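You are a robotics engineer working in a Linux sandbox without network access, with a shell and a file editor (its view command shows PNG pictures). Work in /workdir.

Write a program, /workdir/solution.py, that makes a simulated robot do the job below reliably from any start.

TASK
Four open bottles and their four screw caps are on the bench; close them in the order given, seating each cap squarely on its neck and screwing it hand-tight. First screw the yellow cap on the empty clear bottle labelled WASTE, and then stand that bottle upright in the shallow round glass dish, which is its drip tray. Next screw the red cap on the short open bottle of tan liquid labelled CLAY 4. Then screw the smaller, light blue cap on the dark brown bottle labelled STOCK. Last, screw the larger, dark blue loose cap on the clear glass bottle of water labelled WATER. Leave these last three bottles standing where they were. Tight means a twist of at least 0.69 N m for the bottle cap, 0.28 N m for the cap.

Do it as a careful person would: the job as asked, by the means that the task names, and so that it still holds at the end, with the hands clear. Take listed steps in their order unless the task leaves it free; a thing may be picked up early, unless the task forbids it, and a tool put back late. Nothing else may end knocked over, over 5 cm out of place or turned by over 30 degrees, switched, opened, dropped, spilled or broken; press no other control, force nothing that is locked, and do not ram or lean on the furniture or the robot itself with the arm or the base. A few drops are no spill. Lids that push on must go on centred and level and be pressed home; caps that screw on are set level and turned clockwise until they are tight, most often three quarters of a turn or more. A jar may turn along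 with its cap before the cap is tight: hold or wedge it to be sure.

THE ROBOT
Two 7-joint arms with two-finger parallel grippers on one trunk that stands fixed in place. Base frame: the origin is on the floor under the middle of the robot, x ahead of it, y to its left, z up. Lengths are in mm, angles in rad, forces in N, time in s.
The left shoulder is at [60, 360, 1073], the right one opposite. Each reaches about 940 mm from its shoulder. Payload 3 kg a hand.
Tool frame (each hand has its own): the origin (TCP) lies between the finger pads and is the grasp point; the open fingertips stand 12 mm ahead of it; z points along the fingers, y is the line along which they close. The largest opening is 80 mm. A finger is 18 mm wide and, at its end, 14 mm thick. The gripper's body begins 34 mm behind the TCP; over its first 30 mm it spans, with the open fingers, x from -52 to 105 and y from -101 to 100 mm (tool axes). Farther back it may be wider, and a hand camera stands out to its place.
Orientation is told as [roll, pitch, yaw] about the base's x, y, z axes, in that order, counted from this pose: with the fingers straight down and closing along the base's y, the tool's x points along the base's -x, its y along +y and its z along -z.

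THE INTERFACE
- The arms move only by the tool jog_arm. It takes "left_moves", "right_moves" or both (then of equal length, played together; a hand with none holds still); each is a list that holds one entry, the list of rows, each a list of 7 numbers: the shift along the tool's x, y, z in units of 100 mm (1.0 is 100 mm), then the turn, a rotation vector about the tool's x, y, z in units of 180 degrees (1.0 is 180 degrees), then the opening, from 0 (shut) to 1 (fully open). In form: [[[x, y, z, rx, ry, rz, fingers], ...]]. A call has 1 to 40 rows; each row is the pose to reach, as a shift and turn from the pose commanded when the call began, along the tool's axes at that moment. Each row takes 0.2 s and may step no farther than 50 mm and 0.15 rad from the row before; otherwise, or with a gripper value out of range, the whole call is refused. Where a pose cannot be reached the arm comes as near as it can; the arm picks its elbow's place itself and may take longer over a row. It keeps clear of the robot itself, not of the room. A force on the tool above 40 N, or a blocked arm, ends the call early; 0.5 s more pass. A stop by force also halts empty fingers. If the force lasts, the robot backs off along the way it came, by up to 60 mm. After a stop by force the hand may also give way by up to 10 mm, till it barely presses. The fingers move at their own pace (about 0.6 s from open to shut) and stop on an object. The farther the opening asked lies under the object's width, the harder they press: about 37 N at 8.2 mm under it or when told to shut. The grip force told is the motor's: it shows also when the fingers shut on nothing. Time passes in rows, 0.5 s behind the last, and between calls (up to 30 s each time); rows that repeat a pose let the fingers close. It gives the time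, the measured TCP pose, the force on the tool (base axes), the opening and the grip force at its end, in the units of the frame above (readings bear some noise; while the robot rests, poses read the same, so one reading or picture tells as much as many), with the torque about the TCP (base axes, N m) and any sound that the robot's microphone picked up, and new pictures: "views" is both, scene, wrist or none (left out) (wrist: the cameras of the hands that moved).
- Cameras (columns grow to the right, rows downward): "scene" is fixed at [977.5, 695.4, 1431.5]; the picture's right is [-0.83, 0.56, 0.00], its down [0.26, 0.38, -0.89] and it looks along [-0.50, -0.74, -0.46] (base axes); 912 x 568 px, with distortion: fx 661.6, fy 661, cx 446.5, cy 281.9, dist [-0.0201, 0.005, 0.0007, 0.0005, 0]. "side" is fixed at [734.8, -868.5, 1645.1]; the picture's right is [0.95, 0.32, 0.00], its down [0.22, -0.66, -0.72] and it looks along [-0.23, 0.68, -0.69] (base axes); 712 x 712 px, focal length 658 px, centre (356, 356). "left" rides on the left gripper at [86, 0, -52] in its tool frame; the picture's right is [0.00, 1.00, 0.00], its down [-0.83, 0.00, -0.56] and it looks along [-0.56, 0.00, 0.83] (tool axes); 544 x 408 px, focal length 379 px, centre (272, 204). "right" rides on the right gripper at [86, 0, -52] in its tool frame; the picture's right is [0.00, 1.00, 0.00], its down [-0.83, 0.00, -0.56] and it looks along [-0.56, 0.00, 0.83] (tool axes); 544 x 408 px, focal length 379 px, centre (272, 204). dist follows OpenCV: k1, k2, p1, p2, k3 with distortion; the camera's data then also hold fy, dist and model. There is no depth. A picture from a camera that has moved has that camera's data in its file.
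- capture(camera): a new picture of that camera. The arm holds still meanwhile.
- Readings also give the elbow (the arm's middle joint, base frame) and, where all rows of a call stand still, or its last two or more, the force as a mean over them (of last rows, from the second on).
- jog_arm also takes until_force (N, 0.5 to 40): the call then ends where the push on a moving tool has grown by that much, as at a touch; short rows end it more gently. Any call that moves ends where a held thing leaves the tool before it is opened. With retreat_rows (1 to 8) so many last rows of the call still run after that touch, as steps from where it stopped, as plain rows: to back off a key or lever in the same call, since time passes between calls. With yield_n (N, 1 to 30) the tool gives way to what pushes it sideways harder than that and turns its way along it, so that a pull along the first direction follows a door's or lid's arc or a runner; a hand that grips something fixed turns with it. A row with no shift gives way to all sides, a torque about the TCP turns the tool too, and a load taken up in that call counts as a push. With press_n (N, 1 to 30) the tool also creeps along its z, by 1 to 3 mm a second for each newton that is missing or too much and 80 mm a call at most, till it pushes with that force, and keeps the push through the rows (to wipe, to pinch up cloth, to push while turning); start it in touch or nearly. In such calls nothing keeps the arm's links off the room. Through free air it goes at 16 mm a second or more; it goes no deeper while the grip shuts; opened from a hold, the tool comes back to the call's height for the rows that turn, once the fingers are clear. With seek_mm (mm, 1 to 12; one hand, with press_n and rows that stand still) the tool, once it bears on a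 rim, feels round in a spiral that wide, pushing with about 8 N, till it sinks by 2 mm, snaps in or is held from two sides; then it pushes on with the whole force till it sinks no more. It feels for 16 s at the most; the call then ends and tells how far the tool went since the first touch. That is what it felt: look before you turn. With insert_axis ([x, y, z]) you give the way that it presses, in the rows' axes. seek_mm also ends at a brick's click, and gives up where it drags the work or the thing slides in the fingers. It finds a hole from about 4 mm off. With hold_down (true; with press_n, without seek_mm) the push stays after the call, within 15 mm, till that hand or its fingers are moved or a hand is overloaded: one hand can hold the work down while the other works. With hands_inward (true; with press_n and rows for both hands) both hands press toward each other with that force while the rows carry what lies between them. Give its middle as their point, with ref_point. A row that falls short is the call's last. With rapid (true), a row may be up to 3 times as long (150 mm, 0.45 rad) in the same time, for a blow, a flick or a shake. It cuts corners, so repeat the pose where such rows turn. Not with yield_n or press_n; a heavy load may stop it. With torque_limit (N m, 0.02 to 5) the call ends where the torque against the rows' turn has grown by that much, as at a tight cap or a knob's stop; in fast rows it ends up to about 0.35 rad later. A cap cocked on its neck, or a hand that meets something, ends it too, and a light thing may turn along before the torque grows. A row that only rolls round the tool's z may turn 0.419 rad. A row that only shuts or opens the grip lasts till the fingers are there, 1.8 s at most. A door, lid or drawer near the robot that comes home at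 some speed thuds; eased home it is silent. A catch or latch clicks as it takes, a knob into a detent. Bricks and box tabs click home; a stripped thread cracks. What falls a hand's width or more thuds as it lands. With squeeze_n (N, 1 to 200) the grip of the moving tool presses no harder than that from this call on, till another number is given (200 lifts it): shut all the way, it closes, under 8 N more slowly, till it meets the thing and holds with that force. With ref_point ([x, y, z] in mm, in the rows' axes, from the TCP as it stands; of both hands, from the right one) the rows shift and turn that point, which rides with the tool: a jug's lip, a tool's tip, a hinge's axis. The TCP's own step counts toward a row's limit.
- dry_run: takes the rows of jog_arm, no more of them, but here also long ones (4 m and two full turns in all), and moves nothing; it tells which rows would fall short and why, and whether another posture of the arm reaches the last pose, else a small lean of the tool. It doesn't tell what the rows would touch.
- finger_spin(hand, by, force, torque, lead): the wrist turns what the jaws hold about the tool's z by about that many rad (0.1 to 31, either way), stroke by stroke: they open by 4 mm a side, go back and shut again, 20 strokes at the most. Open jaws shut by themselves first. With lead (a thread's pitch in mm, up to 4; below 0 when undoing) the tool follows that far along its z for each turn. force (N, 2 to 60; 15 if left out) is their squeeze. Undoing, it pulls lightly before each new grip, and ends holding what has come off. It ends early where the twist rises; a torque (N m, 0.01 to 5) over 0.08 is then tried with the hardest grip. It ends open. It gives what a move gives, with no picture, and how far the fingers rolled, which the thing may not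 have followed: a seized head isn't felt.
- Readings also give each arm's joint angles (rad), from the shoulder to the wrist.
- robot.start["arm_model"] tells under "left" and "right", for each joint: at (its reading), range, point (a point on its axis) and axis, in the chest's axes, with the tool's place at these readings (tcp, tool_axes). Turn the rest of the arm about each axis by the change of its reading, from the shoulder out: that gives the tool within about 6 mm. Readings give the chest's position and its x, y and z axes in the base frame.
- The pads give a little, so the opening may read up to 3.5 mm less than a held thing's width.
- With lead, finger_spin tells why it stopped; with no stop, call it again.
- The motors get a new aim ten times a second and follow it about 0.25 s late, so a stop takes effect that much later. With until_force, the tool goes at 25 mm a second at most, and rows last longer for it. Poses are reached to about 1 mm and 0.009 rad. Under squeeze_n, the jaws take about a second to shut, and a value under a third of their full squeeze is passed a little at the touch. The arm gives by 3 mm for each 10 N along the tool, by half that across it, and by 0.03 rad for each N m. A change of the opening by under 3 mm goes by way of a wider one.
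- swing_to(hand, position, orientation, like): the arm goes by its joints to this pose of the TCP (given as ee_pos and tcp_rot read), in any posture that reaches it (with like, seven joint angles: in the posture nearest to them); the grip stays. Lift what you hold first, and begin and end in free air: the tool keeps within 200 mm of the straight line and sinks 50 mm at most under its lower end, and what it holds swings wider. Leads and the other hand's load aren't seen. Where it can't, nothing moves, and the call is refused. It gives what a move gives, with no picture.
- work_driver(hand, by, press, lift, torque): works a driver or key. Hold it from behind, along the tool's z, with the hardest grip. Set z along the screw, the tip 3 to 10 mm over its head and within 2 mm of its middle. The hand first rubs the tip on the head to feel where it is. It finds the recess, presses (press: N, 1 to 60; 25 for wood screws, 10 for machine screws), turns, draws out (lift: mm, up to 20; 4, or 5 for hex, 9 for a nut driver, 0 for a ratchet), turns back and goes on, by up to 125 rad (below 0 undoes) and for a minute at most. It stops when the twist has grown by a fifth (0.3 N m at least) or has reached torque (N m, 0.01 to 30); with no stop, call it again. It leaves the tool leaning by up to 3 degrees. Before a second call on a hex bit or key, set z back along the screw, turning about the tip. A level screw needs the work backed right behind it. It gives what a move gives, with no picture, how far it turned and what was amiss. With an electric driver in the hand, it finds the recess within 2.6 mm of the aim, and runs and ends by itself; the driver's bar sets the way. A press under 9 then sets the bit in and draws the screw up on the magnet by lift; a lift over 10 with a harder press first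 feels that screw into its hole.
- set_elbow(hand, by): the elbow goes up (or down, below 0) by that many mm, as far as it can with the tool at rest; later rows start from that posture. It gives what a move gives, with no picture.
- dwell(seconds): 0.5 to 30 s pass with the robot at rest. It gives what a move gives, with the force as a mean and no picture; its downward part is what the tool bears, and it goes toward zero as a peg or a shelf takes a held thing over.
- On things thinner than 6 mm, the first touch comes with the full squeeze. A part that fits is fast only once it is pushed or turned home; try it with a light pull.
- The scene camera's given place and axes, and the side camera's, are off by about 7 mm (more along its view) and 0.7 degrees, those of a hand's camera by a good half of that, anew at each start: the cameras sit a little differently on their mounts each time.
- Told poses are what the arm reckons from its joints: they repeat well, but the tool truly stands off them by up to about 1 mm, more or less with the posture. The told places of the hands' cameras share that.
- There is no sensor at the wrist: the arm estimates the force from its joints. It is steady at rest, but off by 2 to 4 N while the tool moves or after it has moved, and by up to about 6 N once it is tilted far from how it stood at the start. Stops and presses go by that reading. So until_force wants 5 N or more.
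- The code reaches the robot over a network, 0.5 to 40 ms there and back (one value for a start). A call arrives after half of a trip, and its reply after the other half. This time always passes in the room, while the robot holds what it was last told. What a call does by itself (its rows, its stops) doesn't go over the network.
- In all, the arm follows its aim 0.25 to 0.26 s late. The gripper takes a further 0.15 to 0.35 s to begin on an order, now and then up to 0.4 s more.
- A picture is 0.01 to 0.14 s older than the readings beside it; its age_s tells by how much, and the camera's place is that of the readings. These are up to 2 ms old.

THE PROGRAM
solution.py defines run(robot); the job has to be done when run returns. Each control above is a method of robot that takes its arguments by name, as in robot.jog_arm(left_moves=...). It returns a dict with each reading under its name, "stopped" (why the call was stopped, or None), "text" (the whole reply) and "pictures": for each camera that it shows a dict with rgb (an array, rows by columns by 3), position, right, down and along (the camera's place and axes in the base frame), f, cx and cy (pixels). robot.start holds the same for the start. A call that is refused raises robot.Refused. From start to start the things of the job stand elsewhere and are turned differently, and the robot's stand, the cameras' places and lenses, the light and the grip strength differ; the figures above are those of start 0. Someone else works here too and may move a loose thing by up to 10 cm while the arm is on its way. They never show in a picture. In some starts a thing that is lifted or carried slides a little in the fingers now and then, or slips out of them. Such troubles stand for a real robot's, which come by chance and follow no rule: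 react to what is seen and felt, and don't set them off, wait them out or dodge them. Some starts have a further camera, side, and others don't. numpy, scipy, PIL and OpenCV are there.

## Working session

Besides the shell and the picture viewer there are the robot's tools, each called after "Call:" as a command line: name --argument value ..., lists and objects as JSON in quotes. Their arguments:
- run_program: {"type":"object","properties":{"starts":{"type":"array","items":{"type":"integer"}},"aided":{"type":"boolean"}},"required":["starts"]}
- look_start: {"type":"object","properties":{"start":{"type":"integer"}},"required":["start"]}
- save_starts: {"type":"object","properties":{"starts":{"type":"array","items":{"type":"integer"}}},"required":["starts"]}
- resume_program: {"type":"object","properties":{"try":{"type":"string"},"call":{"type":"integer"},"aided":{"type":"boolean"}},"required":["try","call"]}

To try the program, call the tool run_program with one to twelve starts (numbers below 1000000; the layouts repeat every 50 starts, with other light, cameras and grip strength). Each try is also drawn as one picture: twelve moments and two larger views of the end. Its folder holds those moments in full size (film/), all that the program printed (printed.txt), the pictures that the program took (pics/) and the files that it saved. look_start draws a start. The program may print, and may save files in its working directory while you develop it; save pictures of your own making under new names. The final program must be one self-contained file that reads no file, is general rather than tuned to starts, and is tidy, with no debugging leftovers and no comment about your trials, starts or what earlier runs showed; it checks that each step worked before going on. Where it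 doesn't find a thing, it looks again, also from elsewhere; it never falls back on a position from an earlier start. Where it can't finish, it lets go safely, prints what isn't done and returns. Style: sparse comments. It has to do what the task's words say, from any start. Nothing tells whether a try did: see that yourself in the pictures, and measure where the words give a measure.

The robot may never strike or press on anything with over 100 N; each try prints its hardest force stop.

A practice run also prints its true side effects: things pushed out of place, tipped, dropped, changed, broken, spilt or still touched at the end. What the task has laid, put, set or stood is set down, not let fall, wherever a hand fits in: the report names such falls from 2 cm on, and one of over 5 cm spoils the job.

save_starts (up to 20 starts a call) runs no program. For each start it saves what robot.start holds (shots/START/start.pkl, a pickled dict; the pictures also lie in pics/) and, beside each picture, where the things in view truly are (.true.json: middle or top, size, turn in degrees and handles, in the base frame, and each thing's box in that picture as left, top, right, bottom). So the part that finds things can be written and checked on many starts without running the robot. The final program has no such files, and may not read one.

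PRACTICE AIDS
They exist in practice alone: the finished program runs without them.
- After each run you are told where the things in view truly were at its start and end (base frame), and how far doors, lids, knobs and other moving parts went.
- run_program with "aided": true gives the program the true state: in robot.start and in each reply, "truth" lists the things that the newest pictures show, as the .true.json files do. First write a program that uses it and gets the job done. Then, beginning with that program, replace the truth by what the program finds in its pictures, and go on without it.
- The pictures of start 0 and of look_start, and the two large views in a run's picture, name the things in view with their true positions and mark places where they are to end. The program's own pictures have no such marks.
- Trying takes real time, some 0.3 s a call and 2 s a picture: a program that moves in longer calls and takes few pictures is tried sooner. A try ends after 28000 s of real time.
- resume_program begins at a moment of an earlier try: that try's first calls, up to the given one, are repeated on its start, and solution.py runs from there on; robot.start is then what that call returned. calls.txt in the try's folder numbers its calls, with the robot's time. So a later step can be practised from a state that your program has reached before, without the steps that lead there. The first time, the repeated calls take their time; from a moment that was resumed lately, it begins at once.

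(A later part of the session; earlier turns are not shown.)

Call:
run_program --starts '[226,305,307,309,316,318,323,301,314,327,310,328]'

```text
start 226: the program ran to its end; ended at 879 s after 442 calls; force stops 0; side effects: none; picture: runs/027_start226/film.png
truly, at the start (base frame, mm): waste bottle middle [610.0, 23.0, 970.0], turned 69.0 degrees; petri dish middle [734.0, -612.0, 907.0], turned -119.0 degrees; sample bottle middle [777.0, 38.0, 957.0], turned -102.0 degrees; lab bottle middle [728.0, -104.0, 968.0], turned -54.0 degrees; water bottle middle [750.0, -261.0, 970.0], turned -67.0 degrees; bottle cap middle [620.0, -280.0, 913.0], turned -90.0 degrees; bottle cap middle [630.0, 180.0, 915.0], turned -90.0 degrees; cap middle [620.0, -160.0, 913.0], turned -90.0 degrees; bottle cap middle [700.0, 260.0, 913.0], turned -90.0 degrees; long capillary tube middle [873.0, -446.0, 1072.0]; medium capillary tube middle [900.0, -329.0, 1072.0]; green capillary tube middle [884.0, -393.0, 1037.0]; gas manifold middle [872.0, -315.0, 994.0], turned -90.0 degrees
truly, at the end (base frame, mm): waste bottle middle [733.0, -611.0, 974.0], turned 2.0 degrees; petri dish middle [734.0, -612.0, 907.0], turned -119.0 degrees; sample bottle middle [777.0, 38.0, 957.0], turned -101.0 degrees; lab bottle middle [728.0, -103.0, 968.0], turned -54.0 degrees; water bottle middle [749.0, -261.0, 970.0], turned -70.0 degrees
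truly, parts that move: centrifuge mains switch turns from -12 (shut) to 12 (open) degrees: -12 at the start, -12 to -12 on the way, -12 at the end; centrifuge stop button slides from 0 (shut) to 3 (open) mm: -0 at the start, -0 to -0 on the way, -0 at the end; top drawer slides from 0 (shut) to 475 (open) mm: 0 at the start, 0 to 0 on the way, 0 at the end
All four bottles are closed.
real 1461 s, cpu 23 s, calls 442, views 72

start 305: the program ran to its end; ended at 827 s after 421 calls; force stops 0; side effects: none; picture: runs/027_start305/film.png
truly, at the start (base frame, mm): waste bottle middle [645.0, 111.0, 970.0], turned -162.0 degrees; petri dish middle [703.0, -551.0, 907.0], turned 54.0 degrees; sample bottle middle [766.0, 97.0, 957.0], turned 8.0 degrees; lab bottle middle [633.0, -24.0, 968.0], turned 110.0 degrees; water bottle middle [660.0, -364.0, 970.0], turned -148.0 degrees; bottle cap middle [630.0, 230.0, 915.0], turned -90.0 degrees; bottle cap middle [700.0, 310.0, 913.0], turned -90.0 degrees; bottle cap middle [620.0, -230.0, 913.0], turned -90.0 degrees; cap middle [620.0, -110.0, 913.0], turned -90.0 degrees
truly, at the end (base frame, mm): waste bottle middle [703.0, -550.0, 974.0], turned 140.0 degrees; petri dish middle [703.0, -551.0, 907.0], turned 54.0 degrees; sample bottle middle [766.0, 96.0, 957.0], turned 5.0 degrees; lab bottle middle [633.0, -21.0, 968.0], turned 104.0 degrees; water bottle middle [661.0, -363.0, 970.0], turned -151.0 degrees
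truly, parts that move: centrifuge mains switch turns from -12 (shut) to 12 (open) degrees: -12 at the start, -12 to -12 on the way, -12 at the end; centrifuge lid turns from 0 (shut) to 100 (open) degrees: -0 at the start, -0 to -0 on the way, -0 at the end; top drawer slides from 0 (shut) to 475 (open) mm: 0 at the start, 0 to 0 on the way, 0 at the end
All four bottles are closed.
real 1387 s, cpu 19 s, calls 421, views 72

start 307: the program ran to its end; ended at 774 s after 393 calls; force stops 0; side effects: none; picture: runs/027_start307/film.png
truly, at the start (base frame, mm): waste bottle middle [542.0, -36.0, 970.0], turned 178.0 degrees; petri dish middle [655.0, -507.0, 907.0], turned -177.0 degrees; sample bottle middle [632.0, 81.0, 957.0], turned -120.0 degrees; lab bottle middle [728.0, -6.0, 968.0], turned -88.0 degrees; water bottle middle [663.0, -144.0, 970.0], turned -29.0 degrees; bottle cap middle [580.0, 180.0, 915.0], turned -90.0 degrees; bottle cap middle [570.0, -280.0, 913.0], turned -90.0 degrees; cap middle [570.0, -160.0, 913.0], turned -90.0 degrees; medium capillary tube middle [850.0, -330.0, 1072.0]; bottle cap middle [650.0, 260.0, 913.0], turned -90.0 degrees; long capillary tube middle [823.0, -446.0, 1072.0]; green capillary tube middle [834.0, -393.0, 1037.0]; gas manifold middle [821.0, -315.0, 994.0], turned -90.0 degrees; vial head middle [860.0, -347.0, 1000.0], turned -90.0 degrees; vial head middle [869.0, -283.0, 998.0], turned -90.0 degrees
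truly, at the end (base frame, mm): waste bottle middle [654.0, -507.0, 974.0], turned 129.0 degrees; petri dish middle [655.0, -507.0, 907.0], turned -177.0 degrees; sample bottle middle [632.0, 83.0, 957.0], turned -127.0 degrees; lab bottle middle [726.0, -5.0, 968.0], turned -92.0 degrees; water bottle middle [661.0, -141.0, 970.0], turned -30.0 degrees; centrifuge mains switch middle [746.0, 485.0, 941.0], turned to -12.0 degrees (shut -12.0, open 12.0); bottle cap middle [654.0, -507.0, 1034.0], turned -108.0 degrees
truly, parts that move: centrifuge mains switch turns from -12 (shut) to 12 (open) degrees: -12 at the start, -12 to -12 on the way, -12 at the end; centrifuge lid turns from 0 (shut) to 100 (open) degrees: -0 at the start, -0 to -0 on the way, -0 at the end; centrifuge stop button slides from 0 (shut) to 3 (open) mm: -0 at the start, -0 to -0 on the way, -0 at the end; centrifuge start button slides from 0 (shut) to 3 (open) mm: -0 at the start, -0 to -0 on the way, -0 at the end; top drawer slides from 0 (shut) to 475 (open) mm: 0 at the start, 0 to 0 on the way, 0 at the end
All four bottles are closed.
real 1245 s, cpu 17 s, calls 393, views 62

start 309: the program ran to its end; ended at 754 s after 382 calls; force stops 0; side effects: none; picture: runs/027_start309/film.png
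truly, at the start (base frame, mm): waste bottle middle [654.0, -19.0, 970.0], turned 142.0 degrees; petri dish middle [674.0, -568.0, 907.0], turned -172.0 degrees; sample bottle middle [643.0, 153.0, 957.0], turned -4.0 degrees; lab bottle middle [707.0, -134.0, 968.0], turned 157.0 degrees; water bottle middle [650.0, -321.0, 970.0], turned 150.0 degrees; bottle cap middle [570.0, -230.0, 913.0], turned -90.0 degrees; cap middle [570.0, -110.0, 913.0], turned -90.0 degrees; bottle cap middle [580.0, 230.0, 915.0], turned -90.0 degrees; medium capillary tube middle [850.0, -279.0, 1072.0]; bottle cap middle [650.0, 310.0, 913.0], turned -90.0 degrees; green capillary tube middle [834.0, -343.0, 1037.0]; gas manifold middle [822.0, -265.0, 994.0], turned -90.0 degrees; vial head middle [861.0, -296.0, 1000.0], turned -90.0 degrees; vial head middle [869.0, -233.0, 998.0], turned -90.0 degrees; vial head middle [847.0, -357.0, 995.0], turned -90.0 degrees
truly, at the end (base frame, mm): waste bottle middle [673.0, -568.0, 974.0], turned 88.0 degrees; petri dish middle [674.0, -568.0, 907.0], turned -172.0 degrees; sample bottle middle [642.0, 153.0, 957.0], turned -8.0 degrees; lab bottle middle [704.0, -131.0, 968.0], turned 157.0 degrees; water bottle middle [650.0, -320.0, 970.0], turned 135.0 degrees; bottle cap middle [642.0, 153.0, 1001.0], turned -40.0 degrees
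truly, parts that move: centrifuge mains switch turns from -12 (shut) to 12 (open) degrees: -12 at the start, -12 to -12 on the way, -12 at the end; centrifuge stop button slides from 0 (shut) to 3 (open) mm: -0 at the start, -0 to -0 on the way, -0 at the end; centrifuge start button slides from 0 (shut) to 3 (open) mm: -0 at the start, -0 to -0 on the way, -0 at the end; top drawer slides from 0 (shut) to 475 (open) mm: 0 at the start, 0 to 0 on the way, 0 at the end
All four bottles are closed.
real 1258 s, cpu 16 s, calls 382, views 56

start 316: the program ran to its end; ended at 933 s after 481 calls; force stops 0; side effects: none; picture: runs/027_start316/film.png
truly, at the start (base frame, mm): waste bottle middle [664.0, 92.0, 970.0], turned -114.0 degrees; petri dish middle [765.0, -480.0, 907.0], turned 78.0 degrees; sample bottle middle [820.0, 150.0, 957.0], turned -90.0 degrees; lab bottle middle [803.0, 61.0, 968.0], turned -20.0 degrees; water bottle middle [661.0, -28.0, 970.0], turned -11.0 degrees; bottle cap middle [680.0, 230.0, 915.0], turned -90.0 degrees; bottle cap middle [670.0, -230.0, 913.0], turned -90.0 degrees; bottle cap middle [750.0, 310.0, 913.0], turned -90.0 degrees; long capillary tube middle [923.0, -396.0, 1072.0]; medium capillary tube middle [950.0, -280.0, 1072.0]; cap middle [670.0, -110.0, 913.0], turned -90.0 degrees; green capillary tube middle [934.0, -343.0, 1037.0]; gas manifold middle [921.0, -265.0, 994.0], turned -90.0 degrees; vial head middle [961.0, -297.0, 1000.0], turned -90.0 degrees; vial head middle [947.0, -357.0, 995.0], turned -90.0 degrees; vial head middle [969.0, -233.0, 998.0], turned -90.0 degrees
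truly, at the end (base frame, mm): waste bottle middle [764.0, -480.0, 974.0], turned -163.0 degrees; petri dish middle [765.0, -480.0, 907.0], turned 78.0 degrees; sample bottle middle [820.0, 149.0, 957.0], turned -97.0 degrees; lab bottle middle [802.0, 60.0, 968.0], turned -26.0 degrees; water bottle middle [659.0, -25.0, 970.0], turned -16.0 degrees
truly, parts that move: centrifuge mains switch turns from -12 (shut) to 12 (open) degrees: -12 at the start, -12 to -12 on the way, -12 at the end; top drawer slides from 0 (shut) to 475 (open) mm: 0 at the start, 0 to 0 on the way, 0 at the end
All four bottles are closed.
real 1413 s, cpu 18 s, calls 481, views 73

start 318: the program ran to its end; ended at 818 s after 439 calls; force stops 0; side effects: none; picture: runs/027_start318/film.png
truly, at the start (base frame, mm): waste bottle middle [678.0, 174.0, 970.0], turned -145.0 degrees; petri dish middle [761.0, -115.0, 907.0], turned -2.0 degrees; sample bottle middle [777.0, 171.0, 957.0], turned 11.0 degrees; lab bottle middle [791.0, 37.0, 968.0], turned 162.0 degrees; water bottle middle [643.0, 24.0, 970.0], turned -5.0 degrees; bottle cap middle [630.0, 280.0, 915.0], turned -90.0 degrees; cap middle [620.0, -60.0, 913.0], turned -90.0 degrees; bottle cap middle [620.0, -180.0, 913.0], turned -90.0 degrees; bottle cap middle [700.0, 360.0, 913.0], turned -90.0 degrees
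truly, at the end (base frame, mm): waste bottle middle [761.0, -116.0, 974.0], turned -168.0 degrees; petri dish middle [761.0, -115.0, 907.0], turned -2.0 degrees; sample bottle middle [778.0, 172.0, 957.0], turned 8.0 degrees; lab bottle middle [792.0, 37.0, 968.0], turned 157.0 degrees; water bottle middle [644.0, 23.0, 970.0], turned -7.0 degrees
truly, parts that move: centrifuge mains switch turns from -12 (shut) to 12 (open) degrees: -12 at the start, -12 to -12 on the way, -12 at the end; top drawer slides from 0 (shut) to 475 (open) mm: 0 at the start, 0 to 0 on the way, 0 at the end
All four bottles are closed.
real 1311 s, cpu 19 s, calls 439, views 68

start 323: the program ran to its end; ended at 820 s after 416 calls; force stops 0; side effects: none; picture: runs/027_start323/film.png
truly, at the start (base frame, mm): waste bottle middle [578.0, 77.0, 970.0], turned -92.0 degrees; petri dish middle [745.0, -558.0, 907.0], turned 4.0 degrees; sample bottle middle [751.0, 85.0, 957.0], turned -170.0 degrees; lab bottle middle [725.0, -76.0, 968.0], turned -159.0 degrees; water bottle middle [749.0, -218.0, 970.0], turned 66.0 degrees; bottle cap middle [630.0, 230.0, 915.0], turned -90.0 degrees; bottle cap middle [620.0, -230.0, 913.0], turned -90.0 degrees; cap middle [620.0, -110.0, 913.0], turned -90.0 degrees; bottle cap middle [700.0, 310.0, 913.0], turned -90.0 degrees; medium capillary tube middle [900.0, -280.0, 1072.0]; long capillary tube middle [873.0, -396.0, 1072.0]; green capillary tube middle [884.0, -343.0, 1037.0]; gas manifold middle [871.0, -265.0, 994.0], turned -90.0 degrees; vial head middle [911.0, -297.0, 1000.0], turned -90.0 degrees; vial head middle [919.0, -233.0, 998.0], turned -90.0 degrees; vial head middle [897.0, -357.0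, 995.0], turned -90.0 degrees
truly, at the end (base frame, mm): waste bottle middle [744.0, -558.0, 974.0], turned -161.0 degrees; petri dish middle [745.0, -558.0, 907.0], turned 4.0 degrees; sample bottle middle [741.0, 90.0, 957.0], turned -176.0 degrees; lab bottle middle [724.0, -81.0, 968.0], turned -169.0 degrees; water bottle middle [751.0, -217.0, 970.0], turned 61.0 degrees
truly, parts that move: centrifuge mains switch turns from -12 (shut) to 12 (open) degrees: -12 at the start, -12 to -12 on the way, -12 at the end
All four bottles are closed.
real 1288 s, cpu 20 s, calls 416, views 68

start 301: the program ran to its end; ended at 815 s after 417 calls; force stops 0; side effects: none; picture: runs/027_start301/film.png
truly, at the start (base frame, mm): waste bottle middle [613.0, 88.0, 970.0], turned -85.0 degrees; petri dish middle [638.0, -538.0, 907.0], turned 139.0 degrees; sample bottle middle [799.0, 155.0, 957.0], turned -99.0 degrees; lab bottle middle [686.0, -30.0, 968.0], turned -89.0 degrees; water bottle middle [725.0, -191.0, 970.0], turned 92.0 degrees; bottle cap middle [630.0, 230.0, 915.0], turned -90.0 degrees; bottle cap middle [700.0, 310.0, 913.0], turned -90.0 degrees; tube cap middle [939.0, 270.0, 966.0], turned -90.0 degrees; tube cap middle [939.0, 310.0, 966.0], turned -90.0 degrees; sample tube middle [939.0, 270.0, 936.0], turned -90.0 degrees; tube cap middle [939.0, 350.0, 966.0], turned -90.0 degrees; sample tube middle [939.0, 310.0, 936.0], turned -90.0 degrees; tube stand middle [920.0, 330.0, 915.0], turned -90.0 degrees; bottle cap middle [620.0, -230.0, 913.0], turned -90.0 degrees; tube cap middle [939.0, 390.0, 966.0], turned -90.0 degrees; sample tube middle [939.0, 350.0, 936.0], turned -90.0 degrees
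truly, at the end (base frame, mm): waste bottle middle [637.0, -537.0, 974.0], turned -148.0 degrees; petri dish middle [638.0, -538.0, 907.0], turned 139.0 degrees; sample bottle middle [799.0, 155.0, 957.0], turned -107.0 degrees; lab bottle middle [686.0, -29.0, 968.0], turned -92.0 degrees; water bottle middle [727.0, -192.0, 970.0], turned 84.0 degrees; bottle cap middle [637.0, -537.0, 1034.0], turned -114.0 degrees
truly, parts that move: centrifuge mains switch turns from -12 (shut) to 12 (open) degrees: -12 at the start, -12 to -12 on the way, -12 at the end; top drawer slides from 0 (shut) to 475 (open) mm: 0 at the start, 0 to 0 on the way, 0 at the end
All four bottles are closed.
real 1270 s, cpu 17 s, calls 417, views 65

start 314: the program ran to its end; ended at 913 s after 485 calls; force stops 0; side effects: none; picture: runs/027_start314/film.png
truly, at the start (base frame, mm): waste bottle middle [755.0, -9.0, 970.0], turned -65.0 degrees; petri dish middle [694.0, -577.0, 907.0], turned -59.0 degrees; sample bottle middle [755.0, 105.0, 957.0], turned -126.0 degrees; lab bottle middle [599.0, -71.0, 968.0], turned -76.0 degrees; water bottle middle [747.0, -361.0, 970.0], turned 131.0 degrees; bottle cap middle [630.0, 180.0, 915.0], turned -90.0 degrees; bottle cap middle [620.0, -280.0, 913.0], turned -90.0 degrees; cap middle [620.0, -160.0, 913.0], turned -90.0 degrees; bottle cap middle [700.0, 260.0, 913.0], turned -90.0 degrees; medium capillary tube middle [900.0, -329.0, 1072.0]; long capillary tube middle [873.0, -446.0, 1072.0]; gas manifold middle [872.0, -315.0, 994.0], turned -90.0 degrees; green capillary tube middle [884.0, -393.0, 1037.0]
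truly, at the end (base frame, mm): waste bottle middle [694.0, -577.0, 974.0], turned -121.0 degrees; petri dish middle [694.0, -577.0, 907.0], turned -59.0 degrees; sample bottle middle [754.0, 104.0, 957.0], turned -128.0 degrees; lab bottle middle [599.0, -70.0, 968.0], turned -78.0 degrees; water bottle middle [749.0, -360.0, 970.0], turned 129.0 degrees
truly, parts that move: centrifuge mains switch turns from -12 (shut) to 12 (open) degrees: -12 at the start, -12 to -12 on the way, -12 at the end; centrifuge stop button slides from 0 (shut) to 3 (open) mm: -0 at the start, -0 to -0 on the way, -0 at the end; centrifuge lid turns from 0 (shut) to 100 (open) degrees: -0 at the start, -0 to -0 on the way, -0 at the end; top drawer slides from 0 (shut) to 475 (open) mm: 0 at the start, 0 to 0 on the way, 0 at the end
!! 209 lift the CLAY 4 bottle did not come along with the hand
All four bottles are closed.
real 1382 s, cpu 22 s, calls 485, views 82

start 327: the program ran to its end; ended at 844 s after 447 calls; force stops 0; side effects: none; picture: runs/027_start327/film.png
truly, at the start (base frame, mm): waste bottle middle [732.0, 9.0, 970.0], turned -102.0 degrees; petri dish middle [625.0, -536.0, 907.0], turned 47.0 degrees; sample bottle middle [702.0, 119.0, 957.0], turned -50.0 degrees; lab bottle middle [564.0, -23.0, 968.0], turned 73.0 degrees; water bottle middle [737.0, -98.0, 970.0], turned -7.0 degrees; bottle cap middle [570.0, -230.0, 913.0], turned -90.0 degrees; cap middle [570.0, -110.0, 913.0], turned -90.0 degrees; bottle cap middle [580.0, 230.0, 915.0], turned -90.0 degrees; long capillary tube middle [823.0, -396.0, 1072.0]; bottle cap middle [650.0, 310.0, 913.0], turned -90.0 degrees; medium capillary tube middle [850.0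, -279.0, 1072.0]; green capillary tube middle [834.0, -343.0, 1037.0]; gas manifold middle [822.0, -265.0, 994.0], turned -90.0 degrees; vial head middle [847.0, -357.0, 995.0], turned -90.0 degrees; vial head middle [861.0, -296.0, 1000.0], turned -90.0 degrees; vial head middle [837.0, -418.0, 995.0], turned -90.0 degrees
truly, at the end (base frame, mm): waste bottle middle [624.0, -537.0, 974.0], turned -159.0 degrees; petri dish middle [625.0, -536.0, 907.0], turned 47.0 degrees; sample bottle middle [701.0, 118.0, 957.0], turned -61.0 degrees; lab bottle middle [562.0, -23.0, 968.0], turned 72.0 degrees; water bottle middle [735.0, -98.0, 970.0], turned -6.0 degrees; bottle cap middle [624.0, -537.0, 1034.0], turned -98.0 degrees
truly, parts that move: centrifuge mains switch turns from -12 (shut) to 12 (open) degrees: -12 at the start, -12 to -12 on the way, -12 at the end; centrifuge stop button slides from 0 (shut) to 3 (open) mm: -0 at the start, -0 to -0 on the way, -0 at the end; centrifuge start button slides from 0 (shut) to 3 (open) mm: -0 at the start, -0 to -0 on the way, -0 at the end; top drawer slides from 0 (shut) to 475 (open) mm: 0 at the start, 0 to 0 on the way, 0 at the end
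!! 144 carry the WASTE bottle slipped out of the fingers
All four bottles are closed.
real 1368 s, cpu 19 s, calls 447, views 72

start 310: the program ran to its end; ended at 228 s after 121 calls; force stops 0; side effects: none; picture: runs/027_start310/film.png
truly, at the start (base frame, mm): waste bottle middle [344.0, 461.0, 970.0], turned 87.0 degrees; petri dish middle [673.0, 136.0, 907.0], turned -32.0 degrees; sample bottle middle [393.0, 632.0, 957.0], turned 52.0 degrees; lab bottle middle [522.0, 515.0, 968.0], turned -51.0 degrees; water bottle middle [590.0, 322.0, 970.0], turned -135.0 degrees; cap middle [445.0, 361.0, 913.0], turned -45.0 degrees; bottle cap middle [530.0, 276.0, 913.0], turned -45.0 degrees; bottle cap middle [212.0, 608.0, 915.0], turned -45.0 degrees; medium capillary tube middle [763.0, 439.0, 1072.0]; vial head middle [744.0, 485.0, 998.0], turned -45.0 degrees
truly, at the end (base frame, mm): waste bottle middle [343.0, 461.0, 970.0], turned 85.0 degrees; petri dish middle [673.0, 136.0, 907.0], turned -32.0 degrees; sample bottle middle [393.0, 632.0, 957.0], turned 52.0 degrees; lab bottle middle [522.0, 515.0, 968.0], turned -51.0 degrees; water bottle middle [590.0, 322.0, 970.0], turned -135.0 degrees; tube cap middle [346.0, 911.0, 966.0], turned -45.0 degrees; tube cap middle [317.0, 940.0, 966.0], turned -45.0 degrees; tube cap middle [374.0, 883.0, 966.0], turned -45.0 degrees; centrifuge mains switch middle [114.0, 941.0, 941.0], turned to -12.0 degrees (shut -12.0, open 12.0); tube cap middle [402.0, 855.0, 966.0], turned -45.0 degrees; centrifuge lid middle [142.0, 1104.0, 1063.0], turned to -0.0 degrees (shut 0.0, open 100.0); bottle cap middle [212.0, 608.0, 915.0], turned -45.0 degrees; centrifuge stop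 button middle [89.0, 969.0, 942.0], slid to -0.0 (shut 0.0, open 3.0); sample tube middle [346.0, 911.0, 936.0], turned -45.0 degrees; sample tube middle [317.0, 940.0, 936.0], turned -45.0 degrees; sample tube middle [374.0, 883.0, 936.0], turned -45.0 degrees
truly, parts that move: pressure knob turns from 0 (shut) to 270 (open) degrees: 135 at the start, 135 to 135 on the way, 135 at the end; centrifuge mains switch turns from -12 (shut) to 12 (open) degrees: -12 at the start, -12 to -12 on the way, -12 at the end; centrifuge lid turns from 0 (shut) to 100 (open) degrees: -0 at the start, -0 to -0 on the way, -0 at the end; centrifuge stop button slides from 0 (shut) to 3 (open) mm: -0 at the start, -0 to -0 on the way, -0 at the end
!! 59 make_room no hand fits round the yellow cap
!! 89 make_room no hand fits round the WASTE bottle
!! 95 make_room no hand fits round the WASTE bottle
!! 102 make_room no hand fits round the WASTE bottle
!! 109 make_room no hand fits round the WASTE bottle
!! 115 make_room no hand fits round the WASTE bottle
!! 120 make_room no hand fits round the WASTE bottle
Stopped: no hand fits round the WASTE bottle.
Not done: tighten the yellow cap; stand the WASTE bottle in the dish; put the red cap on the CLAY 4 bottle; tighten the red cap; leave the CLAY 4 bottle where it was; put the light blue cap on the STOCK bottle; tighten the light blue cap; leave the STOCK bottle where it was; put the dark blue cap on the WATER bottle; tighten the dark blue cap; leave the WATER bottle where it was; check the place of the WASTE bottle; check the place of the CLAY 4 bottle; check the place of the STOCK bottle
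real 309 s, cpu 26 s, calls 121, views 38

start 328: the program ran to its end; ended at 960 s after 512 calls; force stops 0; side effects: none; picture: runs/027_start328/film.png
truly, at the start (base frame, mm): waste bottle middle [717.0, -26.0, 970.0], turned -84.0 degrees; petri dish middle [687.0, -357.0, 907.0], turned 79.0 degrees; sample bottle middle [741.0, 132.0, 957.0], turned 145.0 degrees; lab bottle middle [841.0, 17.0, 968.0], turned 63.0 degrees; water bottle middle [803.0, -199.0, 970.0], turned -68.0 degrees; bottle cap middle [680.0, 230.0, 915.0], turned -90.0 degrees; bottle cap middle [670.0, -230.0, 913.0], turned -90.0 degrees; cap middle [670.0, -110.0, 913.0], turned -90.0 degrees; bottle cap middle [750.0, 310.0, 913.0], turned -90.0 degrees
truly, at the end (base frame, mm): waste bottle middle [686.0, -358.0, 974.0], turned -119.0 degrees; petri dish middle [687.0, -357.0, 907.0], turned 79.0 degrees; sample bottle middle [744.0, 140.0, 957.0], turned 150.0 degrees; lab bottle middle [837.0, 15.0, 968.0], turned 52.0 degrees; water bottle middle [802.0, -199.0, 970.0], turned -68.0 degrees
truly, parts that move: centrifuge mains switch turns from -12 (shut) to 12 (open) degrees: -12 at the start, -12 to -12 on the way, -12 at the end; centrifuge lid turns from 0 (shut) to 100 (open) degrees: -0 at the start, -0 to -0 on the way, -0 at the end
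All four bottles are closed.
real 1565 s, cpu 19 s, calls 512, views 72
```

```bash
cd /workdir && ls && wc -l src/* && ls runs | tail -15 && cat lg.sh && cat build.sh
```

```text
__pycache__
build.sh
dev
lg.sh
mont.py
pics
runs
shots
solution.py
src
start0
summ.py
v
   63 src/p0_head.py
  479 src/p1_vision.py
   84 src/p2_kin.py
  324 src/p3_plan.py
  244 src/p4_arm.py
  213 src/p5_scene.py
  483 src/p6_job.py
 1890 total
026_start275
026_start277
026_start278
027_start226
027_start301
027_start305
027_start307
027_start309
027_start310
027_start314
027_start316
027_start318
027_start323
027_start327
027_start328
#!/bin/bash
# lg.sh run from to  : compact log
awk -v a=$2 -v b=$3 '$1>=a && $1<=b' runs/$1/log.txt | grep -v "${4:-belief\|= find\|0.50 -> \|= trace.*False}" | sed -E 's/ t= *[0-9.]+ +/ /; s/\[ +/[/g; s/ +\]/]/g; s/  +/ /g; s/ \([0-9.]+s\)//; s/stopped in row ([0-9]+) \([a-z]+ hand\): the force on the tool changed[^]]*/TOUCH \1/; s/\{.until_force.: ([0-9.]+)\}/uf\1/; s/\{.views.: .wrist.\}/view/; s/jog //' | cut -c1-${W:-200}
#!/bin/bash
cd /workdir; cat src/p[0-9]_*.py > solution.py; for f in "$@"; do cat dev/$f.py >> solution.py; done; python3 -m py_compile solution.py && wc -l solution.py
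```

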